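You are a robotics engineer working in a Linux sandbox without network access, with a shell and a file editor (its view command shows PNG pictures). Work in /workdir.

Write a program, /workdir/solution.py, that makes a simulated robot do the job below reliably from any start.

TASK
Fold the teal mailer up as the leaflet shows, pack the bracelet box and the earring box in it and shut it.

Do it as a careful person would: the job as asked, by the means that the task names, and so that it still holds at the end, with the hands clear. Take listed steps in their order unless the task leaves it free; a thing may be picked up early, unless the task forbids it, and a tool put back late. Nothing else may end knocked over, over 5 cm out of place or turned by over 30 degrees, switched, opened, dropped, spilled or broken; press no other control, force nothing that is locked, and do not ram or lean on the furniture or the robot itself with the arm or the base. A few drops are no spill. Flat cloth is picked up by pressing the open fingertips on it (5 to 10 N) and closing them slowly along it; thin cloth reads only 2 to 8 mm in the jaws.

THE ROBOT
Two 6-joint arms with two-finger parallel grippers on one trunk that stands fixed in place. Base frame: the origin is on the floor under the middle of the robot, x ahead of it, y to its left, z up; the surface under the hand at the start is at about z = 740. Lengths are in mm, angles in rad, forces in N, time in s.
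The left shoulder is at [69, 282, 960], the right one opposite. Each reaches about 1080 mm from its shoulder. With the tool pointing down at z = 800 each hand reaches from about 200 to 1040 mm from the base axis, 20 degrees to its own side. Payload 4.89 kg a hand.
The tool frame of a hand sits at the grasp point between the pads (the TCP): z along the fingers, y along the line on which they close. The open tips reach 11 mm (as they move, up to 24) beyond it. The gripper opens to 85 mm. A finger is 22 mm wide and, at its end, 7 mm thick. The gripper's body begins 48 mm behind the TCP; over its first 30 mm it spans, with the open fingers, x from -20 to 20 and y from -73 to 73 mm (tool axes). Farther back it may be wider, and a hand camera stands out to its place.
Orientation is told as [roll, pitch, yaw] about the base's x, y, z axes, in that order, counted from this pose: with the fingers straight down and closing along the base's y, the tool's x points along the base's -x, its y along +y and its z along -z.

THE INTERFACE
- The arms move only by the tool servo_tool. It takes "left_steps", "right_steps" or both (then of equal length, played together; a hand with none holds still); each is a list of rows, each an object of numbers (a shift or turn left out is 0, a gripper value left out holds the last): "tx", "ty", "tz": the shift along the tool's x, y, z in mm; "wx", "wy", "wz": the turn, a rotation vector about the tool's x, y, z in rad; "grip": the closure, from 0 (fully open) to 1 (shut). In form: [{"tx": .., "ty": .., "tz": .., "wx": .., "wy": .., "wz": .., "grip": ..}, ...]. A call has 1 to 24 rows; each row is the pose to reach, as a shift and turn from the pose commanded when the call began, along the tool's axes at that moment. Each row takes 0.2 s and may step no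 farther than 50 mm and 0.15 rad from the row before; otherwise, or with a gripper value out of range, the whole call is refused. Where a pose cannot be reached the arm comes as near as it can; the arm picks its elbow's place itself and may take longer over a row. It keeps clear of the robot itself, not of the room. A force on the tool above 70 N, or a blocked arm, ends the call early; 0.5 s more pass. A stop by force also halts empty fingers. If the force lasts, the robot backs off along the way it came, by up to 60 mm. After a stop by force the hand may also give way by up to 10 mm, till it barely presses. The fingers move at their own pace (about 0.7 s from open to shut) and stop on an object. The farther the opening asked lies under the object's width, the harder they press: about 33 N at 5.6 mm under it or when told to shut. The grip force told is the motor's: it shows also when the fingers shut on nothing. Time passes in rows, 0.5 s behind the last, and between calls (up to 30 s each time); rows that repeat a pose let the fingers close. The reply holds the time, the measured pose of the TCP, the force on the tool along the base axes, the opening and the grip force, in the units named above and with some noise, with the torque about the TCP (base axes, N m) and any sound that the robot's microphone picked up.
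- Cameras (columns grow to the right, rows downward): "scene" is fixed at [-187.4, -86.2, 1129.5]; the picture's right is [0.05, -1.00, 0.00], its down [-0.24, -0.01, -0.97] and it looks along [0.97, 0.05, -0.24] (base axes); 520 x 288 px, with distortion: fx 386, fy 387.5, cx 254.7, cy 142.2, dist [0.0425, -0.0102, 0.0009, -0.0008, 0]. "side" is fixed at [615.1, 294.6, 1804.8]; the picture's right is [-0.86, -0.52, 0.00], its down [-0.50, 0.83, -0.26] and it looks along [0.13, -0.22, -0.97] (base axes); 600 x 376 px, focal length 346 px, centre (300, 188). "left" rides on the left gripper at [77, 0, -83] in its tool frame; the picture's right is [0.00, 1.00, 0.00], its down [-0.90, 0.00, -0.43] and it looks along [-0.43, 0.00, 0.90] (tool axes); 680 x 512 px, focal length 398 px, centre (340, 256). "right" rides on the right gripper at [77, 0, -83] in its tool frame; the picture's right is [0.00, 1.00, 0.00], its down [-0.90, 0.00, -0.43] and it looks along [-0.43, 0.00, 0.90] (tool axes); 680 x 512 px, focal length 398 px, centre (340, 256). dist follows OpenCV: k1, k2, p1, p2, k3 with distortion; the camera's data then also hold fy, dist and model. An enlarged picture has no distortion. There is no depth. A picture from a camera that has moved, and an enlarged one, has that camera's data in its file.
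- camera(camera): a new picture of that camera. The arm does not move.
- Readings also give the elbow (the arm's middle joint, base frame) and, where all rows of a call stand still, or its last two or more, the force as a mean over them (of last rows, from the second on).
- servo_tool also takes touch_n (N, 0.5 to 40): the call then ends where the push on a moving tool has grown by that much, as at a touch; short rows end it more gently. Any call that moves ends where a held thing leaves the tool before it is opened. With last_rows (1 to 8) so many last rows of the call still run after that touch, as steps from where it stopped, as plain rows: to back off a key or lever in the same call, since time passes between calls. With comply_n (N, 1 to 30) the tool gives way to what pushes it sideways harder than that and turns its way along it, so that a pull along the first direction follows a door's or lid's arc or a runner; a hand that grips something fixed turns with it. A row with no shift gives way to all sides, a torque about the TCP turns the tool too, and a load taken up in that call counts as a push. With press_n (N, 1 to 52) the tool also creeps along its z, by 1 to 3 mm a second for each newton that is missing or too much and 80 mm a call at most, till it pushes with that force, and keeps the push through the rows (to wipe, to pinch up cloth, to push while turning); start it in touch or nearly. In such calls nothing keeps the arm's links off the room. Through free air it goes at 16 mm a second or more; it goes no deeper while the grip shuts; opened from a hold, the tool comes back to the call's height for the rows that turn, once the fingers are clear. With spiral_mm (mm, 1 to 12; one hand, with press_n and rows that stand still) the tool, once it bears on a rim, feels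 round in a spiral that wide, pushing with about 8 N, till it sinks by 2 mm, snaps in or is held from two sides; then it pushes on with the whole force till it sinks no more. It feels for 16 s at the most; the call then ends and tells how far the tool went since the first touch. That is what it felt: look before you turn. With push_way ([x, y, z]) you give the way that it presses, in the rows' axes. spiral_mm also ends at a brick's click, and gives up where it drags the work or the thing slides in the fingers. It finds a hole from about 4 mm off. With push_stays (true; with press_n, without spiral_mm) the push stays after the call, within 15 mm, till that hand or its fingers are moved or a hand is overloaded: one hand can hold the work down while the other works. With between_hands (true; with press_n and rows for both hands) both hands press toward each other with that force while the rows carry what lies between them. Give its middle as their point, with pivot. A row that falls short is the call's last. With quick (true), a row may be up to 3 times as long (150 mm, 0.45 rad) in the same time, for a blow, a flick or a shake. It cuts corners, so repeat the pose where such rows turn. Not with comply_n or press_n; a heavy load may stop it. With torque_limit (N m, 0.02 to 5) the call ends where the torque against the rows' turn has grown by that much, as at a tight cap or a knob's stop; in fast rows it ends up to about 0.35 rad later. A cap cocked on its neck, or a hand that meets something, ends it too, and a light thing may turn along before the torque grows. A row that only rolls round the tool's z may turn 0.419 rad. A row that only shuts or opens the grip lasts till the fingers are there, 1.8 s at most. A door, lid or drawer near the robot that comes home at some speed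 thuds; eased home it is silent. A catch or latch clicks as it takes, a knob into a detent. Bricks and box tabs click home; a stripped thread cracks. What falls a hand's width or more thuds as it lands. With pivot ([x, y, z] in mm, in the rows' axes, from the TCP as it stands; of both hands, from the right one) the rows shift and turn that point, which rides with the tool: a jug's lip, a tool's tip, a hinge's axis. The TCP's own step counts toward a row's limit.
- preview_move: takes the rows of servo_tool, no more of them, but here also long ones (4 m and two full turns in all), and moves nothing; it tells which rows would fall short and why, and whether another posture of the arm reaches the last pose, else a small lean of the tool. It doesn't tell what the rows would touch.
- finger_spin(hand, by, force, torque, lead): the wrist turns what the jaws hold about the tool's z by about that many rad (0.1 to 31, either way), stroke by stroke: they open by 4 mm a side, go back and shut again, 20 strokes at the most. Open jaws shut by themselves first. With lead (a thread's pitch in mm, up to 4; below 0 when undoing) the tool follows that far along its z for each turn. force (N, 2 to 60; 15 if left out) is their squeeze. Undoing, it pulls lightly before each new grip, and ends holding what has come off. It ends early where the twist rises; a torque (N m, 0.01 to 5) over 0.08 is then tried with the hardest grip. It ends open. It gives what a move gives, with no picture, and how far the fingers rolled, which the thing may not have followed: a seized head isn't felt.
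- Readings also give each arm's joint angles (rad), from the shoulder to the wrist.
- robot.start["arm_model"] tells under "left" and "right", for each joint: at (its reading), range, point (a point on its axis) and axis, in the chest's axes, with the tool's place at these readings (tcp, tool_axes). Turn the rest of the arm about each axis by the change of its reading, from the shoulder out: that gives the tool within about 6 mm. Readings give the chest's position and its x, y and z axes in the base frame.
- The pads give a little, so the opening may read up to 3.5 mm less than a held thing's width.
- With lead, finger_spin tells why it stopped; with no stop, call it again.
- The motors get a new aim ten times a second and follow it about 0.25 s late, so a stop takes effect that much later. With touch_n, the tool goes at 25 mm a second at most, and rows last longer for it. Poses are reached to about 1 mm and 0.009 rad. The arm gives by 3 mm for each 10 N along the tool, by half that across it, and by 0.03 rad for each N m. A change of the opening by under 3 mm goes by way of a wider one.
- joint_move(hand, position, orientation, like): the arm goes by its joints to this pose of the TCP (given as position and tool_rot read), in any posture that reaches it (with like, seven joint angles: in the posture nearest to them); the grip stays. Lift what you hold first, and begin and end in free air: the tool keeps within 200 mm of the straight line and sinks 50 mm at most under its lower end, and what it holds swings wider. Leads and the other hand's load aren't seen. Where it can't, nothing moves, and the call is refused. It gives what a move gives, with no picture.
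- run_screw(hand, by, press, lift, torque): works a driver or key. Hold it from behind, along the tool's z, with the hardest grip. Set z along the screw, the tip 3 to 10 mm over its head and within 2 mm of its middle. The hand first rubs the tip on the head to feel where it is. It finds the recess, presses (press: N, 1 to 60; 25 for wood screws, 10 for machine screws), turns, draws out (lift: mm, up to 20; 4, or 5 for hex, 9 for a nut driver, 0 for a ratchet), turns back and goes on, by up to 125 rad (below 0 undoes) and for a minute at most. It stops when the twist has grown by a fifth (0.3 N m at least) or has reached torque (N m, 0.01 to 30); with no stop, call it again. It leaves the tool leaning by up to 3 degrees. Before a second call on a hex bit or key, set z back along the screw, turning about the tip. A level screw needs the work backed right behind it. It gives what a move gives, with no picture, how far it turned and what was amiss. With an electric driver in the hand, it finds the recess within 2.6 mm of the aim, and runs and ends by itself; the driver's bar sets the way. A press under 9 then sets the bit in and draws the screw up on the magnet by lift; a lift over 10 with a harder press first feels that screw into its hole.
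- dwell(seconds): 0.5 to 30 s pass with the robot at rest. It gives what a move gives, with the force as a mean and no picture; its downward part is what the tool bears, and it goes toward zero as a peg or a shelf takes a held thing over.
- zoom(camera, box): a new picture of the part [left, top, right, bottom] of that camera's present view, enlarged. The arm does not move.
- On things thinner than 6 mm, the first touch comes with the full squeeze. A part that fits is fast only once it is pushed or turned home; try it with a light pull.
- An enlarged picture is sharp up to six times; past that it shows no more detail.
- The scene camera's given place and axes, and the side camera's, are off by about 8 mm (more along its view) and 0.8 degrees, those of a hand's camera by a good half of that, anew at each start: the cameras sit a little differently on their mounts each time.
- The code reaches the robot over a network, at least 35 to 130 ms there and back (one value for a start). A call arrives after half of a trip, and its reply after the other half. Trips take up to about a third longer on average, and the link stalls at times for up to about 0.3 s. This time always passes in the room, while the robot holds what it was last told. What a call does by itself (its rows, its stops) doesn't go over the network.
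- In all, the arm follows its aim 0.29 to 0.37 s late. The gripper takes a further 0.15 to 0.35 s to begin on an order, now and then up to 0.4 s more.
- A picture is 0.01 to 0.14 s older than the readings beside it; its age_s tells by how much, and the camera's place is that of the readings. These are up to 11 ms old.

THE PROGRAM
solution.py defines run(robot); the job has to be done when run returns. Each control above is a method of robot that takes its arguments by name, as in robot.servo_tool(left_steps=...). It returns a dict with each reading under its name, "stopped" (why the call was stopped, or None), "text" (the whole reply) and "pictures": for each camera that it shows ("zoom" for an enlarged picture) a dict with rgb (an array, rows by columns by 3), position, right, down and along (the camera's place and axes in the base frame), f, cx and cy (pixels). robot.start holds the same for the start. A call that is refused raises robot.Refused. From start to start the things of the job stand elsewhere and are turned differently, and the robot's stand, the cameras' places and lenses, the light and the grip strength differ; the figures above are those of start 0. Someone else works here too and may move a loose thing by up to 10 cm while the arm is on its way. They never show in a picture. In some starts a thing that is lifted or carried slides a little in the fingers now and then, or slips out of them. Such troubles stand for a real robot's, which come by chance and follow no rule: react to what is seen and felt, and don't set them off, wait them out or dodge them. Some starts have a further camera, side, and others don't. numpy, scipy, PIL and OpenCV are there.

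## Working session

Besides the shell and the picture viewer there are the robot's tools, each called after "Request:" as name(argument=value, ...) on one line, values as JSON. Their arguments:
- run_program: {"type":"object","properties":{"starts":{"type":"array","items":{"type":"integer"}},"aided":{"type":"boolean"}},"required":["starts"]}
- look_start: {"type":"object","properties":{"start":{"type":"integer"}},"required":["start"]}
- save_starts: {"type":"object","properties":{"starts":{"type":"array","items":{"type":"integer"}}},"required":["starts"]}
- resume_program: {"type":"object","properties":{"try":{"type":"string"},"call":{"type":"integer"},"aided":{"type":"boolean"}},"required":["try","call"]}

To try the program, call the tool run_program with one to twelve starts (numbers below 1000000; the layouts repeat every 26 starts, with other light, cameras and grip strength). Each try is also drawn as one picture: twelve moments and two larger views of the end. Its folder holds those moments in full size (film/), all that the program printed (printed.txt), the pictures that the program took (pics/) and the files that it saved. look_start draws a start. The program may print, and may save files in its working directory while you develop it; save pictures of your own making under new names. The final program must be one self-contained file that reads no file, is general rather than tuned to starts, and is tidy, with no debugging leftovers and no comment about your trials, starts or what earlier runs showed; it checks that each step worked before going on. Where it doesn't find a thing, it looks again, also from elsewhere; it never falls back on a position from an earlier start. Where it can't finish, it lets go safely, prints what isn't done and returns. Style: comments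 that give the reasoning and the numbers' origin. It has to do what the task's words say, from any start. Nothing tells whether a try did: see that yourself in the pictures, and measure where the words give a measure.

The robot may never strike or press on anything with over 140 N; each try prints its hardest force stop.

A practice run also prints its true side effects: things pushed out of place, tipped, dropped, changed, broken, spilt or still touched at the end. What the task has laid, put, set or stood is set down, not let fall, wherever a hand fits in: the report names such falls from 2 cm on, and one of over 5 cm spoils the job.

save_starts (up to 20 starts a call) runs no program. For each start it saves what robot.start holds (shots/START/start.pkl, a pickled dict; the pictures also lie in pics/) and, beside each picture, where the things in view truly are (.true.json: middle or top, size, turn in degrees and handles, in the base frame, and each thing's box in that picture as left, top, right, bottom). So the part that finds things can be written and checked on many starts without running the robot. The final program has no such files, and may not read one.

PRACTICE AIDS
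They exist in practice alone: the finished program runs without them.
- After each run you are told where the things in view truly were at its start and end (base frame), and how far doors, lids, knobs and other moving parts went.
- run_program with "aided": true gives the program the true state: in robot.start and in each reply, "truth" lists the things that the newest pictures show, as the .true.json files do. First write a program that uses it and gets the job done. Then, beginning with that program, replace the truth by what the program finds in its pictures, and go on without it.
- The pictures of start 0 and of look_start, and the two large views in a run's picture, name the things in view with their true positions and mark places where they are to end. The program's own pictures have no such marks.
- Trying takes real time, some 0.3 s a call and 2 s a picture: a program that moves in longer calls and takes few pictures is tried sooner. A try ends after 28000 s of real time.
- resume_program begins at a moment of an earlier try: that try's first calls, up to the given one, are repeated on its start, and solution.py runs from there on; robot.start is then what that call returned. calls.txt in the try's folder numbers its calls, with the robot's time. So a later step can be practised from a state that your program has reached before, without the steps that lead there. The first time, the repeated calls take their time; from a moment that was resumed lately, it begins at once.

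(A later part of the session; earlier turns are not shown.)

Request:
run_program(starts=[11,33,36,38,35,39,41,42,43,44,45,46], aided=true)

```text
start 11: the program ran to its end; ended at 379 s after 186 calls; force stops 1, the hardest at 70 N; side effects: mailer right roll is still touched; picture: runs/031_start11/film.png
truly, at the start (base frame, mm): teal mailer middle [645.0, -206.0, 741.0], turned -88.0 degrees; bracelet box middle [1041.0, -106.0, 753.0], turned -57.0 degrees; teal mailer inside top [649.0, -205.0, 743.0], turned -88.0 degrees; earring box middle [981.0, -14.0, 753.0], turned -147.0 degrees; teal mailer left inner wall middle [639.0, -7.0, 741.0], turned to 0.0 degrees (shut 90.0, open 0.0); teal mailer left wall top middle [640.0, -41.0, 741.0], turned to 0.0 degrees (shut 90.0, open 0.0); teal mailer right front ear middle [557.0, -331.0, 741.0], turned to -0.0 degrees (shut 90.0, open 0.0); teal mailer left front ear middle [550.0, -86.0, 741.0], turned to -0.0 degrees (shut 90.0, open 0.0); teal mailer left outer wall middle [641.0, -76.0, 741.0], turned to 0.0 degrees (shut 90.0, open 0.0); teal mailer right outer wall middle [649.0, -335.0, 741.0], turned to 0.0 degrees (shut 90.0, open 0.0); teal mailer right wall top middle [650.0, -370.0, 741.0], turned to 0.0 degrees (shut 90.0, open 0.0); teal mailer right inner wall middle [652.0, -405.0, 741.0], turned to 0.0 degrees (shut 90.0, open 0.0); teal mailer front wall middle [553.0, -208.0, 741.0], turned to 0.0 degrees (shut 90.0, open 0.0); teal mailer left back ear middle [733.0, -80.0, 741.0], turned to 0.0 degrees (shut 90.0, open 0.0); teal mailer right back ear middle [741.0, -325.0, 741.0], turned to 0.0 degrees (shut 90.0, open 0.0); teal mailer back wall middle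 [738.0, -203.0, 741.0], turned to -0.0 degrees (shut 90.0, open 0.0)
truly, at the end (base frame, mm): teal mailer middle [627.0, -205.0, 741.0], turned -89.0 degrees; bracelet box middle [1049.0, -102.0, 753.0], turned -64.0 degrees; teal mailer inside top [631.0, -205.0, 743.0], turned -89.0 degrees; earring box middle [973.0, -22.0, 753.0], turned -156.0 degrees; teal mailer right wall top middle [629.0, -299.0, 804.0], turned to 94.3 degrees (shut 90.0, open 0.0); teal mailer right outer wall middle [629.0, -303.0, 773.0], turned to 90.4 degrees (shut 90.0, open 0.0); teal mailer right inner wall middle [629.0, -297.0, 773.0], turned to 86.0 degrees (shut 90.0, open 0.0); teal mailer right front ear middle [593.0, -301.0, 773.0], turned to 90.0 degrees (shut 90.0, open 0.0); teal mailer right back ear middle [664.0, -299.0, 772.0], turned to 90.0 degrees (shut 90.0, open 0.0); teal mailer right lid wing middle [705.0, -314.0, 864.0], turned to 0.1 degrees (shut 90.0, open 0.0); teal mailer front wall middle [564.0, -207.0, 773.0], turned to 87.1 degrees (shut 90.0, open 0.0); teal mailer lid middle [702.0, -203.0, 863.0], turned to -10.1 degrees (shut 90.0, open 0.0); teal mailer back wall middle [689.0, -204.0, 773.0], turned to 88.3 degrees (shut 90.0, open 0.0); teal mailer tuck flap middle [721.0, -203.0, 949.0], turned to -1.9 degrees (shut 90.0, open 0.0); teal mailer left wall top middle [624.0, -110.0, 805.0], turned to 80.6 degrees (shut 90.0, open 0.0); teal mailer left inner wall middle [624.0, -114.0, 775.0], turned to 98.7 degrees (shut 90.0, open 0.0)
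truly, parts that move: teal mailer left inner wall turns from 90 (shut) to 0 (open) degrees: 0 at the start, 0 to 109.7 on the way, 98.7 at the end; teal mailer left wall top turns from 90 (shut) to 0 (open) degrees: 0 at the start, 0 to 97.9 on the way, 80.6 at the end; teal mailer right front ear turns from 90 (shut) to 0 (open) degrees: -0 at the start, -37.4 to 159.7 on the way, 90 at the end; teal mailer left front ear turns from 90 (shut) to 0 (open) degrees: -0 at the start, -37.4 to 158.9 on the way, 89.5 at the end; teal mailer left outer wall turns from 90 (shut) to 0 (open) degrees: 0 at the start, -0.2 to 89.9 on the way, 89.6 at the end; teal mailer right outer wall turns from 90 (shut) to 0 (open) degrees: 0 at the start, -0.1 to 90.4 on the way, 90.4 at the end; teal mailer right wall top turns from 90 (shut) to 0 (open) degrees: 0 at the start, -0.1 to 97.7 on the way, 94.3 at the end; teal mailer right inner wall turns from 90 (shut) to 0 (open) degrees: 0 at the start, 0 to 108.9 on the way, 86 at the end

start 33: the program ran to its end; ended at 551 s after 282 calls; force stops 1, the hardest at 70 N; side effects: none; picture: runs/031_start33/film.png
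truly, at the start (base frame, mm): teal mailer middle [803.0, -133.0, 741.0], turned 157.0 degrees; bracelet box middle [1052.0, 87.0, 753.0], turned 2.0 degrees; teal mailer inside top [802.0, -137.0, 743.0], turned 157.0 degrees; earring box middle [942.0, 83.0, 753.0], turned -88.0 degrees; teal mailer right lid wing middle [629.0, -260.0, 741.0], turned to 0.0 degrees (shut 90.0, open 0.0); teal mailer tuck flap middle [696.0, -383.0, 741.0], turned to -0.0 degrees (shut 90.0, open 0.0); teal mailer lid middle [731.0, -303.0, 741.0], turned to 0.0 degrees (shut 90.0, open 0.0); teal mailer right back ear middle [655.0, -169.0, 741.0], turned to 0.0 degrees (shut 90.0, open 0.0); teal mailer back wall middle [767.0, -219.0, 741.0], turned to -0.0 degrees (shut 90.0, open 0.0); teal mailer right inner wall middle [620.0, -55.0, 741.0], turned to 0.0 degrees (shut 90.0, open 0.0); purple cloth middle [568.0, -601.0, 740.0], its own corners [[570.0, -418.0, 741.0], [390.0, -592.0, 741.0], [564.0, -775.0, 741.0], [743.0, -602.0, 742.0]], 100% lying open; teal mailer right front ear middle [727.0, -1.0, 741.0], turned to -0.0 degrees (shut 90.0, open 0.0); teal mailer left lid wing middle [832.0, -347.0, 741.0], turned to 0.0 degrees (shut 90.0, open 0.0); teal mailer right wall top middle [651.0, -68.0, 741.0], turned to 0.0 degrees (shut 90.0, open 0.0); teal mailer right outer wall middle [684.0, -82.0, 741.0], turned to 0.0 degrees (shut 90.0, open 0.0)
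truly, at the end (base frame, mm): teal mailer middle [635.0, -118.0, 741.0], turned -100.0 degrees; bracelet box middle [669.0, -119.0, 752.0], turned 80.0 degrees; teal mailer inside top [639.0, -119.0, 743.0], turned -100.0 degrees; earring box middle [620.0, -102.0, 752.0], turned -9.0 degrees; teal mailer left wall top middle [651.0, -25.0, 804.0], turned to 93.1 degrees (shut 90.0, open 0.0); teal mailer right wall top middle [619.0, -212.0, 804.0], turned to 92.8 degrees (shut 90.0, open 0.0); teal mailer left front ear middle [615.0, -18.0, 774.0], turned to 89.5 degrees (shut 90.0, open 0.0); teal mailer right front ear middle [583.0, -206.0, 774.0], turned to 89.5 degrees (shut 90.0, open 0.0); teal mailer left lid wing middle [651.0, -36.0, 779.0], turned to 98.4 degrees (shut 90.0, open 0.0); teal mailer right lid wing middle [622.0, -201.0, 779.0], turned to 98.3 degrees (shut 90.0, open 0.0); teal mailer left outer wall middle [652.0, -21.0, 773.0], turned to 89.6 degrees (shut 90.0, open 0.0); teal mailer left inner wall middle [651.0, -28.0, 773.0], turned to 86.3 degrees (shut 90.0, open 0.0); teal mailer right outer wall middle [619.0, -216.0, 773.0], turned to 89.6 degrees (shut 90.0, open 0.0); teal mailer right inner wall middle [620.0, -209.0, 773.0], turned to 86.5 degrees (shut 90.0, open 0.0); teal mailer left back ear middle [685.0, -30.0, 772.0], turned to 89.5 degrees (shut 90.0, open 0.0); teal mailer right back ear middle [653.0, -218.0, 772.0], turned to 89.5 degrees (shut 90.0, open 0.0)
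truly, parts that move: teal mailer right lid wing turns from 90 (shut) to 0 (open) degrees: 0 at the start, -0.1 to 172 on the way, 98.3 at the end; teal mailer tuck flap turns from 90 (shut) to 0 (open) degrees: -0 at the start, -51 to 104.4 on the way, 87.3 at the end; teal mailer lid turns from 90 (shut) to 0 (open) degrees: 0 at the start, -39.1 to 92.2 on the way, 92.1 at the end; teal mailer right back ear turns from 90 (shut) to 0 (open) degrees: 0 at the start, -63.1 to 157.2 on the way, 89.5 at the end; teal mailer back wall turns from 90 (shut) to 0 (open) degrees: -0 at the start, -0.1 to 158 on the way, 88.4 at the end; teal mailer right inner wall turns from 90 (shut) to 0 (open) degrees: 0 at the start, 0 to 108.7 on the way, 86.5 at the end; teal mailer right front ear turns from 90 (shut) to 0 (open) degrees: -0 at the start, -39.5 to 158.8 on the way, 89.5 at the end; teal mailer left lid wing turns from 90 (shut) to 0 (open) degrees: 0 at the start, 0 to 172 on the way, 98.4 at the end

start 36: the program ran to its end; ended at 563 s after 278 calls; force stops 1, the hardest at 70 N; side effects: none; picture: runs/031_start36/film.png
truly, at the start (base frame, mm): teal mailer middle [781.0, -56.0, 741.0], turned 144.0 degrees; bracelet box middle [962.0, 163.0, 753.0], turned -107.0 degrees; teal mailer inside top [779.0, -59.0, 743.0], turned 144.0 degrees; earring box middle [994.0, 268.0, 753.0], turned 163.0 degrees; teal mailer right lid wing middle [582.0, -140.0, 741.0], turned to 0.0 degrees (shut 90.0, open 0.0); teal mailer right back ear middle [628.0, -57.0, 741.0], turned to 0.0 degrees (shut 90.0, open 0.0); teal mailer lid middle [672.0, -204.0, 741.0], turned to 0.0 degrees (shut 90.0, open 0.0); teal mailer tuck flap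 middle [620.0, -275.0, 741.0], turned to -0.0 degrees (shut 90.0, open 0.0); teal mailer back wall middle [726.0, -131.0, 741.0], turned to -0.0 degrees (shut 90.0, open 0.0); teal mailer right outer wall middle [677.0, 21.0, 741.0], turned to 0.0 degrees (shut 90.0, open 0.0); teal mailer right wall top middle [649.0, 42.0, 741.0], turned to 0.0 degrees (shut 90.0, open 0.0); teal mailer right inner wall middle [621.0, 62.0, 741.0], turned to 0.0 degrees (shut 90.0, open 0.0); teal mailer right front ear middle [737.0, 90.0, 741.0], turned to -0.0 degrees (shut 90.0, open 0.0); teal mailer left lid wing middle [760.0, -271.0, 741.0], turned to 0.0 degrees (shut 90.0, open 0.0); teal mailer left back ear middle [825.0, -202.0, 741.0], turned to 0.0 degrees (shut 90.0, open 0.0)
truly, at the end (base frame, mm): teal mailer middle [598.0, -115.0, 741.0], turned -91.0 degrees; bracelet box middle [637.0, -110.0, 752.0], turned -91.0 degrees; teal mailer inside top [602.0, -115.0, 743.0], turned -91.0 degrees; earring box middle [585.0, -100.0, 752.0], turned -91.0 degrees; teal mailer left wall top middle [600.0, -20.0, 804.0], turned to 92.7 degrees (shut 90.0, open 0.0); teal mailer right wall top middle [597.0, -211.0, 804.0], turned to 92.6 degrees (shut 90.0, open 0.0); teal mailer left front ear middle [564.0, -20.0, 773.0], turned to 89.5 degrees (shut 90.0, open 0.0); teal mailer right front ear middle [561.0, -210.0, 773.0], turned to 89.5 degrees (shut 90.0, open 0.0); teal mailer left lid wing middle [601.0, -32.0, 779.0], turned to 98.7 degrees (shut 90.0, open 0.0); teal mailer left outer wall middle [600.0, -17.0, 773.0], turned to 89.6 degrees (shut 90.0, open 0.0); teal mailer left inner wall middle [600.0, -24.0, 773.0], turned to 86.6 degrees (shut 90.0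, open 0.0); teal mailer right lid wing middle [599.0, -199.0, 779.0], turned to 98.4 degrees (shut 90.0, open 0.0); teal mailer right outer wall middle [597.0, -214.0, 773.0], turned to 89.6 degrees (shut 90.0, open 0.0); teal mailer right inner wall middle [597.0, -207.0, 773.0], turned to 86.8 degrees (shut 90.0, open 0.0); teal mailer left back ear middle [634.0, -21.0, 772.0], turned to 89.5 degrees (shut 90.0, open 0.0); teal mailer right back ear middle [631.0, -211.0, 772.0], turned to 89.5 degrees (shut 90.0, open 0.0)
truly, parts that move: teal mailer right lid wing turns from 90 (shut) to 0 (open) degrees: 0 at the start, 0 to 172 on the way, 98.4 at the end; teal mailer right back ear turns from 90 (shut) to 0 (open) degrees: 0 at the start, -64.4 to 160.3 on the way, 89.5 at the end; teal mailer lid turns from 90 (shut) to 0 (open) degrees: 0 at the start, -41 to 92.5 on the way, 92.5 at the end; teal mailer tuck flap turns from 90 (shut) to 0 (open) degrees: -0 at the start, -51.1 to 110.3 on the way, 86.9 at the end; teal mailer back wall turns from 90 (shut) to 0 (open) degrees: -0 at the start, -0.1 to 158.4 on the way, 89.7 at the end; teal mailer right outer wall turns from 90 (shut) to 0 (open) degrees: 0 at the start, -0.1 to 90.4 on the way, 89.6 at the end; teal mailer right wall top turns from 90 (shut) to 0 (open) degrees: 0 at the start, -0.3 to 97.8 on the way, 92.6 at the end; teal mailer right inner wall turns from 90 (shut) to 0 (open) degrees: 0 at the start, 0 to 109.8 on the way, 86.8 at the end

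start 38: the program ran to its end; ended at 564 s after 267 calls; force stops 1, the hardest at 70 N; side effects: none; picture: runs/031_start38/film.png
truly, at the start (base frame, mm): teal mailer middle [756.0, -36.0, 741.0], turned -125.0 degrees; bracelet box middle [1001.0, 170.0, 753.0], turned 117.0 degrees; teal mailer inside top [759.0, -38.0, 743.0], turned -125.0 degrees; earring box middle [1051.0, 72.0, 753.0], turned 27.0 degrees; teal mailer right inner wall middle [642.0, -199.0, 741.0], turned to 0.0 degrees (shut 90.0, open 0.0); teal mailer right wall top middle [662.0, -171.0, 741.0], turned to 0.0 degrees (shut 90.0, open 0.0); teal mailer right outer wall middle [682.0, -142.0, 741.0], turned to 0.0 degrees (shut 90.0, open 0.0); teal mailer right front ear middle [611.0, -83.0, 741.0], turned to -0.0 degrees (shut 90.0, open 0.0); teal mailer left front ear middle [751.0, 117.0, 741.0], turned to -0.0 degrees (shut 90.0, open 0.0); teal mailer right back ear middle [761.0, -189.0, 741.0], turned to 0.0 degrees (shut 90.0, open 0.0); teal mailer front wall middle [680.0, 17.0, 741.0], turned to 0.0 degrees (shut 90.0, open 0.0); teal mailer right lid wing middle [845.0, -232.0, 741.0], turned to 0.0 degrees (shut 90.0, open 0.0)
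truly, at the end (base frame, mm): teal mailer middle [636.0, -111.0, 741.0], turned -102.0 degrees; bracelet box middle [672.0, -113.0, 752.0], turned 78.0 degrees; teal mailer inside top [640.0, -111.0, 743.0], turned -102.0 degrees; earring box middle [620.0, -93.0, 752.0], turned 80.0 degrees; teal mailer left wall top middle [656.0, -17.0, 804.0], turned to 93.2 degrees (shut 90.0, open 0.0); teal mailer right wall top middle [617.0, -204.0, 804.0], turned to 92.4 degrees (shut 90.0, open 0.0); teal mailer left front ear middle [621.0, -10.0, 774.0], turned to 89.5 degrees (shut 90.0, open 0.0); teal mailer right front ear middle [581.0, -196.0, 774.0], turned to 89.5 degrees (shut 90.0, open 0.0); teal mailer left outer wall middle [657.0, -14.0, 773.0], turned to 89.5 degrees (shut 90.0, open 0.0); teal mailer left lid wing middle [659.0, -30.0, 779.0], turned to 98.6 degrees (shut 90.0, open 0.0); teal mailer left inner wall middle [656.0, -21.0, 773.0], turned to 86.1 degrees (shut 90.0, open 0.0); teal mailer right lid wing middle [624.0, -193.0, 779.0], turned to 98.4 degrees (shut 90.0, open 0.0); teal mailer right outer wall middle [616.0, -207.0, 773.0], turned to 89.5 degrees (shut 90.0, open 0.0); teal mailer right inner wall middle [617.0, -200.0, 773.0], turned to 86.9 degrees (shut 90.0, open 0.0); teal mailer left back ear middle [691.0, -25.0, 773.0], turned to 89.5 degrees (shut 90.0, open 0.0); teal mailer right back ear middle [652.0, -211.0, 773.0], turned to 89.5 degrees (shut 90.0, open 0.0)
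truly, parts that move: teal mailer right inner wall turns from 90 (shut) to 0 (open) degrees: 0 at the start, -0.1 to 107.6 on the way, 86.9 at the end; teal mailer right wall top turns from 90 (shut) to 0 (open) degrees: 0 at the start, -0.1 to 97.6 on the way, 92.4 at the end; teal mailer right outer wall turns from 90 (shut) to 0 (open) degrees: 0 at the start, -0.1 to 90.4 on the way, 89.5 at the end; teal mailer right front ear turns from 90 (shut) to 0 (open) degrees: -0 at the start, -37.3 to 157.7 on the way, 89.5 at the end; teal mailer left front ear turns from 90 (shut) to 0 (open) degrees: -0 at the start, -37.3 to 159.1 on the way, 89.5 at the end; teal mailer right back ear turns from 90 (shut) to 0 (open) degrees: 0 at the start, -68.9 to 158.9 on the way, 89.5 at the end; teal mailer front wall turns from 90 (shut) to 0 (open) degrees: 0 at the start, 0 to 149.3 on the way, 86.1 at the end; teal mailer right lid wing turns from 90 (shut) to 0 (open) degrees: 0 at the start, 0 to 172 on the way, 98.4 at the end

start 35: the program ran to its end; ended at 564 s after 286 calls; force stops 1, the hardest at 70 N; side effects: none; picture: runs/031_start35/film.png
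truly, at the start (base frame, mm): teal mailer middle [687.0, -166.0, 741.0], turned 152.0 degrees; bracelet box middle [925.0, 92.0, 753.0], turned -159.0 degrees; teal mailer inside top [685.0, -169.0, 743.0], turned 152.0 degrees; earring box middle [1027.0, 132.0, 753.0], turned 111.0 degrees; teal mailer lid middle [600.0, -328.0, 741.0], turned to 0.0 degrees (shut 90.0, open 0.0); teal mailer back wall middle [643.0, -248.0, 741.0], turned to -0.0 degrees (shut 90.0, open 0.0); teal mailer right lid wing middle [502.0, -277.0, 741.0], turned to 0.0 degrees (shut 90.0, open 0.0); teal mailer right back ear middle [536.0, -189.0, 741.0], turned to 0.0 degrees (shut 90.0, open 0.0); teal mailer tuck flap middle [558.0, -405.0, 741.0], turned to -0.0 degrees (shut 90.0, open 0.0); teal mailer left lid wing middle [697.0, -382.0, 741.0], turned to 0.0 degrees (shut 90.0, open 0.0); teal mailer left back ear middle [752.0, -305.0, 741.0], turned to 0.0 degrees (shut 90.0, open 0.0); teal mailer right outer wall middle [573.0, -104.0, 741.0], turned to -0.0 degrees (shut 90.0, open 0.0); teal mailer right wall top middle [542.0, -88.0, 741.0], turned to 0.0 degrees (shut 90.0, open 0.0); teal mailer left outer wall middle [802.0, -228.0, 741.0], turned to 0.0 degrees (shut 90.0, open 0.0); teal mailer right inner wall middle [512.0, -71.0, 741.0], turned to 0.0 degrees (shut 90.0, open 0.0); teal mailer front wall middle [731.0, -84.0, 741.0], turned to 0.0 degrees (shut 90.0, open 0.0)
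truly, at the end (base frame, mm): teal mailer middle [602.0, -201.0, 741.0], turned -89.0 degrees; bracelet box middle [636.0, -201.0, 752.0], turned -89.0 degrees; teal mailer inside top [606.0, -201.0, 743.0], turned -89.0 degrees; earring box middle [580.0, -191.0, 752.0], turned 180.0 degrees; teal mailer left wall top middle [601.0, -106.0, 804.0], turned to 93.7 degrees (shut 90.0, open 0.0); teal mailer right wall top middle [604.0, -297.0, 804.0], turned to 92.7 degrees (shut 90.0, open 0.0); teal mailer left front ear middle [565.0, -107.0, 773.0], turned to 89.5 degrees (shut 90.0, open 0.0); teal mailer right front ear middle [567.0, -297.0, 773.0], turned to 89.5 degrees (shut 90.0, open 0.0); teal mailer left outer wall middle [601.0, -103.0, 773.0], turned to 89.5 degrees (shut 90.0, open 0.0); teal mailer left lid wing middle [608.0, -118.0, 779.0], turned to 98.5 degrees (shut 90.0, open 0.0); teal mailer left inner wall middle [601.0, -110.0, 773.0], turned to 85.6 degrees (shut 90.0, open 0.0); teal mailer right outer wall middle [604.0, -300.0, 773.0], turned to 89.5 degrees (shut 90.0, open 0.0); teal mailer right lid wing middle [609.0, -285.0, 779.0], turned to 98.2 degrees (shut 90.0, open 0.0); teal mailer right inner wall middle [603.0, -293.0, 773.0], turned to 86.6 degrees (shut 90.0, open 0.0); teal mailer left back ear middle [638.0, -106.0, 774.0], turned to 89.5 degrees (shut 90.0, open 0.0); teal mailer right back ear middle [640.0, -296.0, 774.0], turned to 89.5 degrees (shut 90.0, open 0.0)
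truly, parts that move: teal mailer lid turns from 90 (shut) to 0 (open) degrees: 0 at the start, -40.9 to 96.3 on the way, 96.3 at the end; teal mailer back wall turns from 90 (shut) to 0 (open) degrees: -0 at the start, -0.1 to 158.2 on the way, 85.8 at the end; teal mailer right lid wing turns from 90 (shut) to 0 (open) degrees: 0 at the start, 0 to 172 on the way, 98.2 at the end; teal mailer right back ear turns from 90 (shut) to 0 (open) degrees: 0 at the start, -63.6 to 158.8 on the way, 89.5 at the end; teal mailer tuck flap turns from 90 (shut) to 0 (open) degrees: -0 at the start, -52.6 to 107.8 on the way, 82.6 at the end; teal mailer left lid wing turns from 90 (shut) to 0 (open) degrees: 0 at the start, 0 to 172 on the way, 98.5 at the end; teal mailer left back ear turns from 90 (shut) to 0 (open) degrees: 0 at the start, -63.6 to 158.5 on the way, 89.5 at the end; teal mailer right outer wall turns from 90 (shut) to 0 (open) degrees: -0 at the start, -0.1 to 90.4 on the way, 89.5 at the end

start 39: the program ran to its end; ended at 499 s after 252 calls; force stops 0; side effects: none; picture: runs/031_start39/film.png
truly, at the start (base frame, mm): teal mailer middle [647.0, -250.0, 741.0], turned 134.0 degrees; bracelet box middle [968.0, 28.0, 753.0], turned 5.0 degrees; teal mailer inside top [644.0, -253.0, 743.0], turned 134.0 degrees; earring box middle [859.0, 19.0, 753.0], turned -85.0 degrees; teal mailer left back ear middle [665.0, -402.0, 741.0], turned to 0.0 degrees (shut 90.0, open 0.0); teal mailer back wall middle [579.0, -314.0, 741.0], turned to -0.0 degrees (shut 90.0, open 0.0); teal mailer left lid wing middle [589.0, -458.0, 741.0], turned to 0.0 degrees (shut 90.0, open 0.0); teal mailer left outer wall middle [737.0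, -344.0, 741.0], turned to 0.0 degrees (shut 90.0, open 0.0); teal mailer lid middle [513.0, -378.0, 741.0], turned to 0.0 degrees (shut 90.0, open 0.0); teal mailer left wall top middle [761.0, -369.0, 741.0], turned to 0.0 degrees (shut 90.0, open 0.0); teal mailer left inner wall middle [784.0, -394.0, 741.0], turned to 0.0 degrees (shut 90.0, open 0.0); teal mailer tuck flap middle [450.0, -438.0, 741.0], turned to -0.0 degrees (shut 90.0, open 0.0); teal mailer left front ear middle [797.0, -275.0, 741.0], turned to -0.0 degrees (shut 90.0, open 0.0); teal mailer right back ear middle [496.0, -225.0, 741.0], turned to 0.0 degrees (shut 90.0, open 0.0); teal mailer front wall middle [714.0, -186.0, 741.0], turned to 0.0 degrees (shut 90.0, open 0.0); teal mailer right lid wing middle [436.0, -299.0, 741.0], turned to 0.0 degrees (shut 90.0, open 0.0)
truly, at the end (base frame, mm): teal mailer middle [545.0, -269.0, 741.0], turned -91.0 degrees; bracelet box middle [583.0, -265.0, 752.0], turned -91.0 degrees; teal mailer inside top [549.0, -269.0, 743.0], turned -91.0 degrees; earring box middle [529.0, -255.0, 752.0], turned 0.0 degrees; teal mailer right wall top middle [543.0, -364.0, 804.0], turned to 91.9 degrees (shut 90.0, open 0.0); teal mailer left wall top middle [548.0, -173.0, 804.0], turned to 93.2 degrees (shut 90.0, open 0.0); teal mailer left front ear middle [511.0, -173.0, 774.0], turned to 89.5 degrees (shut 90.0, open 0.0); teal mailer right front ear middle [506.0, -363.0, 774.0], turned to 89.5 degrees (shut 90.0, open 0.0); teal mailer right lid wing middle [545.0, -352.0, 779.0], turned to 98.5 degrees (shut 90.0, open 0.0); teal mailer left lid wing middle [549.0, -185.0, 779.0], turned to 98.3 degrees (shut 90.0, open 0.0); teal mailer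 right outer wall middle [543.0, -367.0, 773.0], turned to 89.6 degrees (shut 90.0, open 0.0); teal mailer left outer wall middle [548.0, -170.0, 773.0], turned to 89.6 degrees (shut 90.0, open 0.0); teal mailer right inner wall middle [543.0, -360.0, 773.0], turned to 87.5 degrees (shut 90.0, open 0.0); teal mailer left inner wall middle [547.0, -177.0, 773.0], turned to 86.1 degrees (shut 90.0, open 0.0); teal mailer right back ear middle [577.0, -364.0, 772.0], turned to 89.5 degrees (shut 90.0, open 0.0); teal mailer lid middle [547.0, -269.0, 802.0], turned to 92.8 degrees (shut 90.0, open 0.0)
truly, parts that move: teal mailer left back ear turns from 90 (shut) to 0 (open) degrees: 0 at the start, -46.9 to 159.7 on the way, 89.8 at the end; teal mailer back wall turns from 90 (shut) to 0 (open) degrees: -0 at the start, -0.1 to 153.4 on the way, 87.7 at the end; teal mailer left lid wing turns from 90 (shut) to 0 (open) degrees: 0 at the start, -1.1 to 172 on the way, 98.3 at the end; teal mailer left outer wall turns from 90 (shut) to 0 (open) degrees: 0 at the start, -0.7 to 90.4 on the way, 89.6 at the end; teal mailer lid turns from 90 (shut) to 0 (open) degrees: 0 at the start, -40.5 to 92.8 on the way, 92.8 at the end; teal mailer left wall top turns from 90 (shut) to 0 (open) degrees: 0 at the start, 0 to 97.6 on the way, 93.2 at the end; teal mailer left inner wall turns from 90 (shut) to 0 (open) degrees: 0 at the start, 0 to 109.8 on the way, 86.1 at the end; teal mailer tuck flap turns from 90 (shut) to 0 (open) degrees: -0 at the start, -52.3 to 107.9 on the way, 86.5 at the end

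start 41: the program ran to its end; ended at 450 s after 230 calls; force stops 2, the hardest at 70 N; side effects: none; picture: runs/031_start41/film.png
truly, at the start (base frame, mm): teal mailer middle [556.0, 184.0, 741.0], turned -83.0 degrees; bracelet box middle [528.0, 596.0, 753.0], turned -146.0 degrees; teal mailer inside top [560.0, 185.0, 743.0], turned -83.0 degrees; earring box middle [620.0, 657.0, 753.0], turned 124.0 degrees; teal mailer right wall top middle [576.0, 20.0, 741.0], turned to 0.0 degrees (shut 90.0, open 0.0); teal mailer right inner wall middle [580.0, -14.0, 741.0], turned to 0.0 degrees (shut 90.0, open 0.0); teal mailer right outer wall middle [572.0, 55.0, 741.0], turned to 0.0 degrees (shut 90.0, open 0.0); teal mailer right front ear middle [480.0, 52.0, 741.0], turned to -0.0 degrees (shut 90.0, open 0.0); wooden order tray middle [562.0, 618.0, 744.0], turned 124.0 degrees; teal mailer right back ear middle [662.0, 73.0, 741.0], turned to 0.0 degrees (shut 90.0, open 0.0); teal mailer left inner wall middle [533.0, 382.0, 741.0], turned to 0.0 degrees (shut 90.0, open 0.0); teal mailer left wall top middle [537.0, 348.0, 741.0], turned to 0.0 degrees (shut 90.0, open 0.0); teal mailer front wall middle [464.0, 173.0, 741.0], turned to 0.0 degrees (shut 90.0, open 0.0); teal mailer back wall middle [649.0, 195.0, 741.0], turned to -0.0 degrees (shut 90.0, open 0.0); teal mailer left outer wall middle [541.0, 313.0, 741.0], turned to 0.0 degrees (shut 90.0, open 0.0); teal mailer right lid wing middle [753.0, 96.0, 741.0], turned to 0.0 degrees (shut 90.0, open 0.0)
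truly, at the end (base frame, mm): teal mailer middle [498.0, 147.0, 741.0], turned -95.0 degrees; bracelet box middle [536.0, 144.0, 752.0], turned 85.0 degrees; teal mailer inside top [502.0, 147.0, 743.0], turned -95.0 degrees; earring box middle [484.0, 163.0, 752.0], turned 174.0 degrees; teal mailer left wall top middle [507.0, 242.0, 804.0], turned to 93.2 degrees (shut 90.0, open 0.0); teal mailer right wall top middle [490.0, 52.0, 804.0], turned to 93.3 degrees (shut 90.0, open 0.0); teal mailer left front ear middle [470.0, 245.0, 774.0], turned to 89.5 degrees (shut 90.0, open 0.0); teal mailer right front ear middle [453.0, 56.0, 774.0], turned to 89.5 degrees (shut 90.0, open 0.0); teal mailer left lid wing middle [507.0, 230.0, 779.0], turned to 98.5 degrees (shut 90.0, open 0.0); teal mailer right lid wing middle [492.0, 64.0, 779.0], turned to 98.1 degrees (shut 90.0, open 0.0); teal mailer left outer wall middle [507.0, 245.0, 773.0], turned to 89.6 degrees (shut 90.0, open 0.0); teal mailer right outer wall middle [490.0, 49.0, 773.0], turned to 89.6 degrees (shut 90.0, open 0.0); teal mailer left inner wall middle [506.0, 238.0, 773.0], turned to 86.2 degrees (shut 90.0, open 0.0); teal mailer right inner wall middle [490.0, 56.0, 773.0], turned to 86.1 degrees (shut 90.0, open 0.0); teal mailer left back ear middle [540.0, 239.0, 772.0], turned to 89.5 degrees (shut 90.0, open 0.0); teal mailer lid middle [499.0, 147.0, 802.0], turned to 91.9 degrees (shut 90.0, open 0.0)
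truly, parts that move: teal mailer right wall top turns from 90 (shut) to 0 (open) degrees: 0 at the start, 0 to 97.9 on the way, 93.3 at the end; teal mailer right inner wall turns from 90 (shut) to 0 (open) degrees: 0 at the start, 0 to 108.7 on the way, 86.1 at the end; teal mailer right outer wall turns from 90 (shut) to 0 (open) degrees: 0 at the start, -0.1 to 90.4 on the way, 89.6 at the end; teal mailer right front ear turns from 90 (shut) to 0 (open) degrees: -0 at the start, -47.7 to 159.7 on the way, 89.5 at the end; teal mailer right back ear turns from 90 (shut) to 0 (open) degrees: 0 at the start, -35.2 to 159 on the way, 89.5 at the end; teal mailer left inner wall turns from 90 (shut) to 0 (open) degrees: 0 at the start, 0 to 109.8 on the way, 86.2 at the end; teal mailer left wall top turns from 90 (shut) to 0 (open) degrees: 0 at the start, 0 to 97.9 on the way, 93.2 at the end; teal mailer front wall turns from 90 (shut) to 0 (open) degrees: 0 at the start, 0 to 151.9 on the way, 85.1 at the end

start 42: the program ran to its end; ended at 11 s after 10 calls; force stops 0; side effects: none; picture: runs/031_start42/film.png
truly, at the start (base frame, mm): teal mailer middle [566.0, -188.0, 741.0], turned -90.0 degrees; bracelet box middle [769.0, 112.0, 753.0], turned 125.0 degrees; teal mailer inside top [570.0, -188.0, 743.0], turned -90.0 degrees; earring box middle [832.0, 22.0, 753.0], turned 35.0 degrees; teal mailer right outer wall middle [565.0, -318.0, 741.0], turned to 0.0 degrees (shut 90.0, open 0.0); teal mailer right front ear middle [474.0, -310.0, 741.0], turned to -0.0 degrees (shut 90.0, open 0.0); teal mailer front wall middle [473.0, -187.0, 741.0], turned to 0.0 degrees (shut 90.0, open 0.0); teal mailer right wall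 top middle [565.0, -353.0, 741.0], turned to 0.0 degrees (shut 90.0, open 0.0); teal mailer right inner wall middle [565.0, -387.0, 741.0], turned to 0.0 degrees (shut 90.0, open 0.0); teal mailer right back ear middle [657.0, -311.0, 741.0], turned to 0.0 degrees (shut 90.0, open 0.0); teal mailer back wall middle [659.0, -189.0, 741.0], turned to -0.0 degrees (shut 90.0, open 0.0); teal mailer left front ear middle [475.0, -65.0, 741.0], turned to -0.0 degrees (shut 90.0, open 0.0); teal mailer left outer wall middle [567.0, -58.0, 741.0], turned to 0.0 degrees (shut 90.0, open 0.0); teal mailer right lid wing middle [751.0, -300.0, 741.0], turned to 0.0 degrees (shut 90.0, open 0.0); teal mailer lid middle [751.0, -189.0, 741.0], turned to 0.0 degrees (shut 90.0, open 0.0); teal mailer left back ear middle [659.0, -66.0, 741.0], turned to 0.0 degrees (shut 90.0, open 0.0)
truly, at the end (base frame, mm): teal mailer middle [566.0, -188.0, 741.0], turned -90.0 degrees; bracelet box middle [769.0, 112.0, 753.0], turned 125.0 degrees; teal mailer inside top [570.0, -188.0, 743.0], turned -90.0 degrees; earring box middle [832.0, 22.0, 753.0], turned 35.0 degrees; teal mailer right inner wall middle [565.0, -387.0, 741.0], turned to 0.0 degrees (shut 90.0, open 0.0); teal mailer right wall top middle [565.0, -353.0, 741.0], turned to 0.0 degrees (shut 90.0, open 0.0); teal mailer left inner wall middle [568.0, 11.0, 741.0], turned to 0.0 degrees (shut 90.0, open 0.0); teal mailer left wall top middle [567.0, -23.0, 741.0], turned to 0.0 degrees (shut 90.0, open 0.0); teal mailer right front ear middle [474.0, -310.0, 741.0], turned to -0.0 degrees (shut 90.0, open 0.0); teal mailer right outer wall middle [565.0, -318.0, 741.0], turned to 0.0 degrees (shut 90.0, open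 0.0); teal mailer left front ear middle [475.0, -65.0, 741.0], turned to -0.0 degrees (shut 90.0, open 0.0); teal mailer left outer wall middle [567.0, -58.0, 741.0], turned to 0.0 degrees (shut 90.0, open 0.0); teal mailer right back ear middle [657.0, -311.0, 741.0], turned to 0.0 degrees (shut 90.0, open 0.0); teal mailer left back ear middle [659.0, -66.0, 741.0], turned to 0.0 degrees (shut 90.0, open 0.0); teal mailer front wall middle [473.0, -187.0, 741.0], turned to 0.0 degrees (shut 90.0, open 0.0); teal mailer back wall middle [659.0, -189.0, 741.0], turned to -0.0 degrees (shut 90.0, open 0.0)
truly, parts that move: teal mailer right outer wall turns from 90 (shut) to 0 (open) degrees: 0 at the start, 0 to 0 on the way, 0 at the end; teal mailer right front ear turns from 90 (shut) to 0 (open) degrees: -0 at the start, -0 to -0 on the way, -0 at the end; teal mailer front wall turns from 90 (shut) to 0 (open) degrees: 0 at the start, 0 to 0 on the way, 0 at the end; teal mailer right wall top turns from 90 (shut) to 0 (open) degrees: 0 at the start, 0 to 0 on the way, 0 at the end; teal mailer right inner wall turns from 90 (shut) to 0 (open) degrees: 0 at the start, 0 to 0 on the way, 0 at the end; teal mailer right back ear turns from 90 (shut) to 0 (open) degrees: 0 at the start, 0 to 0 on the way, 0 at the end; teal mailer back wall turns from 90 (shut) to 0 (open) degrees: -0 at the start, -0 to -0 on the way, -0 at the end; teal mailer left front ear turns from 90 (shut) to 0 (open) degrees: -0 at the start, -0 to -0 on the way, -0 at the end

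start 43: the program ran to its end; ended at 520 s after 247 calls; force stops 0; side effects: none; picture: runs/031_start43/film.png
truly, at the start (base frame, mm): teal mailer middle [561.0, -134.0, 741.0], turned -36.0 degrees; bracelet box middle [1015.0, 148.0, 753.0], turned 49.0 degrees; teal mailer inside top [564.0, -130.0, 743.0], turned -36.0 degrees; earring box middle [943.0, 65.0, 753.0], turned -41.0 degrees; teal mailer left lid wing middle [580.0, 81.0, 741.0], turned to 0.0 degrees (shut 90.0, open 0.0); teal mailer right front ear middle [608.0, -280.0, 741.0], turned to -0.0 degrees (shut 90.0, open 0.0); teal mailer right outer wall middle [667.0, -209.0, 741.0], turned to 0.0 degrees (shut 90.0, open 0.0); teal mailer right wall top middle [695.0, -230.0, 741.0], turned to 0.0 degrees (shut 90.0, open 0.0); teal mailer tuck flap middle [720.0, 88.0, 741.0], turned to -0.0 degrees (shut 90.0, open 0.0); teal mailer right inner wall middle [723.0, -250.0, 741.0], turned to 0.0 degrees (shut 90.0, open 0.0); teal mailer front wall middle [507.0, -209.0, 741.0], turned to 0.0 degrees (shut 90.0, open 0.0); teal mailer right back ear middle [714.0, -130.0, 741.0], turned to 0.0 degrees (shut 90.0, open 0.0); teal mailer lid middle [669.0, 16.0, 741.0], turned to 0.0 degrees (shut 90.0, open 0.0); teal mailer back wall middle [616.0, -58.0, 741.0], turned to -0.0 degrees (shut 90.0, open 0.0); teal mailer left back ear middle [515.0, 12.0, 741.0], turned to 0.0 degrees (shut 90.0, open 0.0); teal mailer left front ear middle [409.0, -137.0, 741.0], turned to -0.0 degrees (shut 90.0, open 0.0)
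truly, at the end (base frame, mm): teal mailer middle [571.0, -55.0, 741.0], turned -92.0 degrees; bracelet box middle [604.0, -51.0, 752.0], turned 88.0 degrees; teal mailer inside top [575.0, -55.0, 743.0], turned -92.0 degrees; earring box middle [553.0, -40.0, 752.0], turned -2.0 degrees; teal mailer right wall top middle [567.0, -150.0, 804.0], turned to 93.2 degrees (shut 90.0, open 0.0); teal mailer left wall top middle [574.0, 40.0, 805.0], turned to 81.3 degrees (shut 90.0, open 0.0); teal mailer right front ear middle [532.0, -149.0, 773.0], turned to 89.5 degrees (shut 90.0, open 0.0); teal mailer left front ear middle [539.0, 41.0, 773.0], turned to 89.5 degrees (shut 90.0, open 0.0); teal mailer right outer wall middle [567.0, -153.0, 773.0], turned to 89.5 degrees (shut 90.0, open 0.0); teal mailer right lid wing middle [573.0, -138.0, 779.0], turned to 98.8 degrees (shut 90.0, open 0.0); teal mailer right inner wall middle [567.0, -146.0, 773.0], turned to 86.1 degrees (shut 90.0, open 0.0); teal mailer left outer wall middle [574.0, 44.0, 773.0], turned to 89.6 degrees (shut 90.0, open 0.0); teal mailer left inner wall middle [574.0, 36.0, 775.0], turned to 97.9 degrees (shut 90.0, open 0.0); teal mailer left lid wing middle [579.0, 29.0, 779.0], turned to 97.4 degrees (shut 90.0, open 0.0); teal mailer right back ear middle [603.0, -151.0, 773.0], turned to 89.5 degrees (shut 90.0, open 0.0); teal mailer left back ear middle [610.0, 39.0, 773.0], turned to 89.5 degrees (shut 90.0, open 0.0)
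truly, parts that move: teal mailer left lid wing turns from 90 (shut) to 0 (open) degrees: 0 at the start, 0 to 171.2 on the way, 97.4 at the end; teal mailer right front ear turns from 90 (shut) to 0 (open) degrees: -0 at the start, -36.9 to 160.6 on the way, 89.5 at the end; teal mailer right outer wall turns from 90 (shut) to 0 (open) degrees: 0 at the start, -0.1 to 90.4 on the way, 89.5 at the end; teal mailer right wall top turns from 90 (shut) to 0 (open) degrees: 0 at the start, -0.1 to 97.7 on the way, 93.2 at the end; teal mailer tuck flap turns from 90 (shut) to 0 (open) degrees: -0 at the start, -51.8 to 103.9 on the way, 82.9 at the end; teal mailer right inner wall turns from 90 (shut) to 0 (open) degrees: 0 at the start, -0.1 to 108.4 on the way, 86.1 at the end; teal mailer front wall turns from 90 (shut) to 0 (open) degrees: 0 at the start, 0 to 149.2 on the way, 87.1 at the end; teal mailer right back ear turns from 90 (shut) to 0 (open) degrees: 0 at the start, -68.5 to 159.5 on the way, 89.5 at the end

start 44: the program ran to its end; ended at 519 s after 273 calls; force stops 0; side effects: none; picture: runs/031_start44/film.png
truly, at the start (base frame, mm): teal mailer middle [669.0, -78.0, 741.0], turned 180.0 degrees; bracelet box middle [984.0, 89.0, 753.0], turned -67.0 degrees; teal mailer inside top [669.0, -82.0, 743.0], turned 180.0 degrees; earring box middle [940.0, 190.0, 753.0], turned -157.0 degrees; teal mailer lid middle [668.0, -263.0, 741.0], turned to 0.0 degrees (shut 90.0, open 0.0); teal mailer tuck flap middle [668.0, -351.0, 741.0], turned to -0.0 degrees (shut 90.0, open 0.0); teal mailer right lid wing middle [558.0, -263.0, 741.0], turned to 0.0 degrees (shut 90.0, open 0.0); teal mailer back wall middle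 [669.0, -171.0, 741.0], turned to -0.0 degrees (shut 90.0, open 0.0); teal mailer right back ear middle [546.0, -169.0, 741.0], turned to 0.0 degrees (shut 90.0, open 0.0); teal mailer left lid wing middle [779.0, -264.0, 741.0], turned to 0.0 degrees (shut 90.0, open 0.0); mailer leaflet middle [872.0, -428.0, 873.0], turned -141.0 degrees; teal mailer left back ear middle [791.0, -171.0, 741.0], turned to 0.0 degrees (shut 90.0, open 0.0); teal mailer front wall middle [669.0, 14.0, 741.0], turned to 0.0 degrees (shut 90.0, open 0.0); teal mailer right outer wall middle [539.0, -78.0, 741.0], turned to 0.0 degrees (shut 90.0, open 0.0); teal mailer right front ear middle [547.0, 14.0, 741.0], turned to -0.0 degrees (shut 90.0, open 0.0); teal mailer right wall top middle [504.0, -78.0, 741.0], turned to 0.0 degrees (shut 90.0, open 0.0)
truly, at the end (base frame, mm): teal mailer middle [583.0, -56.0, 741.0], turned -97.0 degrees; bracelet box middle [621.0, -55.0, 752.0], turned -97.0 degrees; teal mailer inside top [587.0, -56.0, 743.0], turned -97.0 degrees; earring box middle [570.0, -39.0, 752.0], turned -8.0 degrees; teal mailer right wall top middle [571.0, -150.0, 804.0], turned to 93.0 degrees (shut 90.0, open 0.0); teal mailer left wall top middle [595.0, 39.0, 804.0], turned to 92.8 degrees (shut 90.0, open 0.0); teal mailer right front ear middle [535.0, -145.0, 773.0], turned to 89.5 degrees (shut 90.0, open 0.0); teal mailer left front ear middle [560.0, 43.0, 773.0], turned to 89.5 degrees (shut 90.0, open 0.0); teal mailer right lid wing middle [578.0, -139.0, 779.0], turned to 98.3 degrees (shut 90.0, open 0.0); teal mailer right outer wall middle [571.0, -153.0, 773.0], turned to 89.5 degrees (shut 90.0, open 0.0); teal mailer left outer wall middle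 [596.0, 42.0, 773.0], turned to 89.5 degrees (shut 90.0, open 0.0); teal mailer left lid wing middle [599.0, 27.0, 779.0], turned to 96.9 degrees (shut 90.0, open 0.0); teal mailer right inner wall middle [572.0, -146.0, 773.0], turned to 86.3 degrees (shut 90.0, open 0.0); teal mailer left inner wall middle [595.0, 35.0, 773.0], turned to 86.6 degrees (shut 90.0, open 0.0); teal mailer left back ear middle [631.0, 34.0, 773.0], turned to 89.5 degrees (shut 90.0, open 0.0); teal mailer right back ear middle [607.0, -155.0, 773.0], turned to 89.5 degrees (shut 90.0, open 0.0)
truly, parts that move: teal mailer lid turns from 90 (shut) to 0 (open) degrees: 0 at the start, -40.4 to 95.7 on the way, 95.7 at the end; teal mailer tuck flap turns from 90 (shut) to 0 (open) degrees: -0 at the start, -52.6 to 104.4 on the way, 83.3 at the end; teal mailer right lid wing turns from 90 (shut) to 0 (open) degrees: 0 at the start, 0 to 172 on the way, 98.3 at the end; teal mailer back wall turns from 90 (shut) to 0 (open) degrees: -0 at the start, -0.1 to 158.1 on the way, 86.2 at the end; teal mailer right back ear turns from 90 (shut) to 0 (open) degrees: 0 at the start, -63.6 to 158.1 on the way, 89.5 at the end; teal mailer left lid wing turns from 90 (shut) to 0 (open) degrees: 0 at the start, -1.1 to 170.8 on the way, 96.9 at the end; teal mailer left back ear turns from 90 (shut) to 0 (open) degrees: 0 at the start, -63.6 to 157.4 on the way, 89.5 at the end; teal mailer front wall turns from 90 (shut) to 0 (open) degrees: 0 at the start, 0 to 148.6 on the way, 86.4 at the end

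start 45: the program ran to its end; ended at 38 s after 28 calls; force stops 0; side effects: none; picture: runs/031_start45/film.png
truly, at the start (base frame, mm): teal mailer middle [627.0, -140.0, 741.0], turned 166.0 degrees; bracelet box middle [969.0, -154.0, 753.0], turned -47.0 degrees; teal mailer inside top [626.0, -144.0, 743.0], turned 166.0 degrees; earring box middle [895.0, -74.0, 753.0], turned -137.0 degrees; teal mailer tuck flap middle [563.0, -404.0, 741.0], turned to -0.0 degrees (shut 90.0, open 0.0); teal mailer left lid wing middle [691.0, -346.0, 741.0], turned to 0.0 degrees (shut 90.0, open 0.0); teal mailer lid middle [584.0, -319.0, 741.0], turned to 0.0 degrees (shut 90.0, open 0.0); teal mailer back wall middle [605.0, -230.0, 741.0], turned to -0.0 degrees (shut 90.0, open 0.0); teal mailer left back ear middle [724.0, -258.0, 741.0], turned to 0.0 degrees (shut 90.0, open 0.0); teal mailer right lid wing middle [476.0, -294.0, 741.0], turned to 0.0 degrees (shut 90.0, open 0.0); teal mailer right front ear middle [530.0, -22.0, 741.0], turned to -0.0 degrees (shut 90.0, open 0.0); mailer leaflet middle [881.0, -545.0, 873.0], turned -120.0 degrees; teal mailer right back ear middle [486.0, -200.0, 741.0], turned to 0.0 degrees (shut 90.0, open 0.0); teal mailer front wall middle [649.0, -50.0, 741.0], turned to 0.0 degrees (shut 90.0, open 0.0); teal mailer left outer wall middle [753.0, -170.0, 741.0], turned to 0.0 degrees (shut 90.0, open 0.0); teal mailer left wall top middle [787.0, -179.0, 741.0], turned to 0.0 degrees (shut 90.0, open 0.0)
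truly, at the end (base frame, mm): teal mailer middle [627.0, -140.0, 741.0], turned 166.0 degrees; bracelet box middle [969.0, -154.0, 753.0], turned -47.0 degrees; teal mailer inside top [626.0, -144.0, 743.0], turned 166.0 degrees; earring box middle [895.0, -74.0, 753.0], turned -137.0 degrees; purple cloth middle [462.0, -707.0, 740.0], its own corners [[464.0, -524.0, 741.0], [284.0, -698.0, 741.0], [458.0, -881.0, 741.0], [637.0, -708.0, 742.0]], 100% lying open; teal mailer right back ear middle [486.0, -200.0, 741.0], turned to 0.0 degrees (shut 90.0, open 0.0); teal mailer right inner wall middle [433.0, -93.0, 741.0], turned to -0.0 degrees (shut 90.0, open 0.0); teal mailer right wall top middle [467.0, -101.0, 741.0], turned to -0.0 degrees (shut 90.0, open 0.0); teal mailer right lid wing middle [476.0, -294.0, 741.0], turned to 0.0 degrees (shut 90.0, open 0.0); teal mailer right outer wall middle [501.0, -109.0, 741.0], turned to -0.0 degrees (shut 90.0, open 0.0); teal mailer back wall middle [605.0, -230.0, 741.0], turned to -0.0 degrees (shut 90.0, open 0.0); teal mailer right front ear middle [530.0, -22.0, 741.0], turned to -0.0 degrees (shut 90.0, open 0.0); teal mailer lid middle [584.0, -319.0, 741.0], turned to 0.0 degrees (shut 90.0, open 0.0); teal mailer tuck flap middle [563.0, -404.0, 741.0], turned to -0.0 degrees (shut 90.0, open 0.0)
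truly, parts that move: teal mailer tuck flap turns from 90 (shut) to 0 (open) degrees: -0 at the start, -0 to -0 on the way, -0 at the end; teal mailer left lid wing turns from 90 (shut) to 0 (open) degrees: 0 at the start, 0 to 0 on the way, 0 at the end; teal mailer lid turns from 90 (shut) to 0 (open) degrees: 0 at the start, 0 to 0 on the way, 0 at the end; teal mailer back wall turns from 90 (shut) to 0 (open) degrees: -0 at the start, -0 to -0 on the way, -0 at the end; teal mailer left back ear turns from 90 (shut) to 0 (open) degrees: 0 at the start, 0 to 0 on the way, 0 at the end; teal mailer right lid wing turns from 90 (shut) to 0 (open) degrees: 0 at the start, 0 to 0 on the way, 0 at the end; teal mailer right front ear turns from 90 (shut) to 0 (open) degrees: -0 at the start, -0 to -0 on the way, -0 at the end; teal mailer right back ear turns from 90 (shut) to 0 (open) degrees: 0 at the start, 0 to 0 on the way, 0 at the end

start 46: the program ran to its end; ended at 468 s after 238 calls; force stops 1, the hardest at 70 N; side effects: none; picture: runs/031_start46/film.png
truly, at the start (base frame, mm): teal mailer middle [665.0, -118.0, 741.0], turned -116.0 degrees; bracelet box middle [1050.0, 53.0, 753.0], turned -64.0 degrees; teal mailer inside top [669.0, -120.0, 743.0], turned -116.0 degrees; earring box middle [1002.0, 152.0, 753.0], turned -154.0 degrees; teal mailer right back ear middle [694.0, -269.0, 741.0], turned to 0.0 degrees (shut 90.0, open 0.0); teal mailer right lid wing middle [784.0, -299.0, 741.0], turned to 0.0 degrees (shut 90.0, open 0.0); teal mailer right wall top middle [593.0, -267.0, 741.0], turned to 0.0 degrees (shut 90.0, open 0.0); teal mailer right outer wall middle [609.0, -235.0, 741.0], turned to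 0.0 degrees (shut 90.0, open 0.0); teal mailer right inner wall middle [578.0, -298.0, 741.0], turned to 0.0 degrees (shut 90.0, open 0.0); teal mailer back wall middle [749.0, -159.0, 741.0], turned to -0.0 degrees (shut 90.0, open 0.0); mailer leaflet middle [925.0, -435.0, 873.0], turned -133.0 degrees; teal mailer lid middle [831.0, -199.0, 741.0], turned to -0.0 degrees (shut 90.0, open 0.0); teal mailer right front ear middle [529.0, -189.0, 741.0], turned to -0.0 degrees (shut 90.0, open 0.0); teal mailer tuck flap middle [910.0, -237.0, 741.0], turned to -0.0 degrees (shut 90.0, open 0.0); teal mailer left front ear middle [636.0, 32.0, 741.0], turned to -0.0 degrees (shut 90.0, open 0.0); teal mailer front wall middle [582.0, -78.0, 741.0], turned to 0.0 degrees (shut 90.0, open 0.0)
truly, at the end (base frame, mm): teal mailer middle [581.0, -81.0, 741.0], turned -103.0 degrees; bracelet box middle [615.0, -84.0, 752.0], turned -102.0 degrees; teal mailer inside top [585.0, -82.0, 743.0], turned -103.0 degrees; earring box middle [560.0, -71.0, 752.0], turned -102.0 degrees; teal mailer left lid wing middle [648.0, -10.0, 867.0], turned to 98.3 degrees (shut 90.0, open 0.0); teal mailer right wall top middle [560.0, -174.0, 804.0], turned to 93.7 degrees (shut 90.0, open 0.0); teal mailer left wall top middle [602.0, 12.0, 804.0], turned to 93.2 degrees (shut 90.0, open 0.0); teal mailer right lid wing middle [628.0, -205.0, 865.0], turned to 0.1 degrees (shut 90.0, open 0.0); teal mailer right front ear middle [527.0, -166.0, 771.0], turned to 89.5 degrees (shut 90.0, open 0.0); teal mailer left front ear middle [569.0, 19.0, 771.0], turned to 89.5 degrees (shut 90.0, open 0.0); teal mailer right outer wall middle [559.0, -177.0, 773.0], turned to 89.6 degrees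 (shut 90.0, open 0.0); teal mailer left outer wall middle [603.0, 15.0, 773.0], turned to 89.6 degrees (shut 90.0, open 0.0); teal mailer right inner wall middle [561.0, -170.0, 773.0], turned to 85.7 degrees (shut 90.0, open 0.0); teal mailer left inner wall middle [601.0, 8.0, 773.0], turned to 86.1 degrees (shut 90.0, open 0.0); teal mailer tuck flap middle [662.0, -99.0, 951.0], turned to -0.4 degrees (shut 90.0, open 0.0); teal mailer right back ear middle [596.0, -182.0, 774.0], turned to 89.5 degrees (shut 90.0, open 0.0)
truly, parts that move: teal mailer right back ear turns from 90 (shut) to 0 (open) degrees: 0 at the start, -31.3 to 159.9 on the way, 89.5 at the end; teal mailer right lid wing turns from 90 (shut) to 0 (open) degrees: 0 at the start, 0 to 0.2 on the way, 0.1 at the end; teal mailer right wall top turns from 90 (shut) to 0 (open) degrees: 0 at the start, -0.1 to 97.9 on the way, 93.7 at the end; teal mailer right outer wall turns from 90 (shut) to 0 (open) degrees: 0 at the start, -0.1 to 90.4 on the way, 89.6 at the end; teal mailer right inner wall turns from 90 (shut) to 0 (open) degrees: 0 at the start, -0.1 to 108.1 on the way, 85.7 at the end; teal mailer back wall turns from 90 (shut) to 0 (open) degrees: -0 at the start, -0.1 to 149.2 on the way, 85.4 at the end; teal mailer lid turns from 90 (shut) to 0 (open) degrees: -0 at the start, -16.4 to 5.3 on the way, -1.5 at the end; teal mailer right front ear turns from 90 (shut) to 0 (open) degrees: -0 at the start, -38.1 to 157.6 on the way, 89.5 at the end
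```

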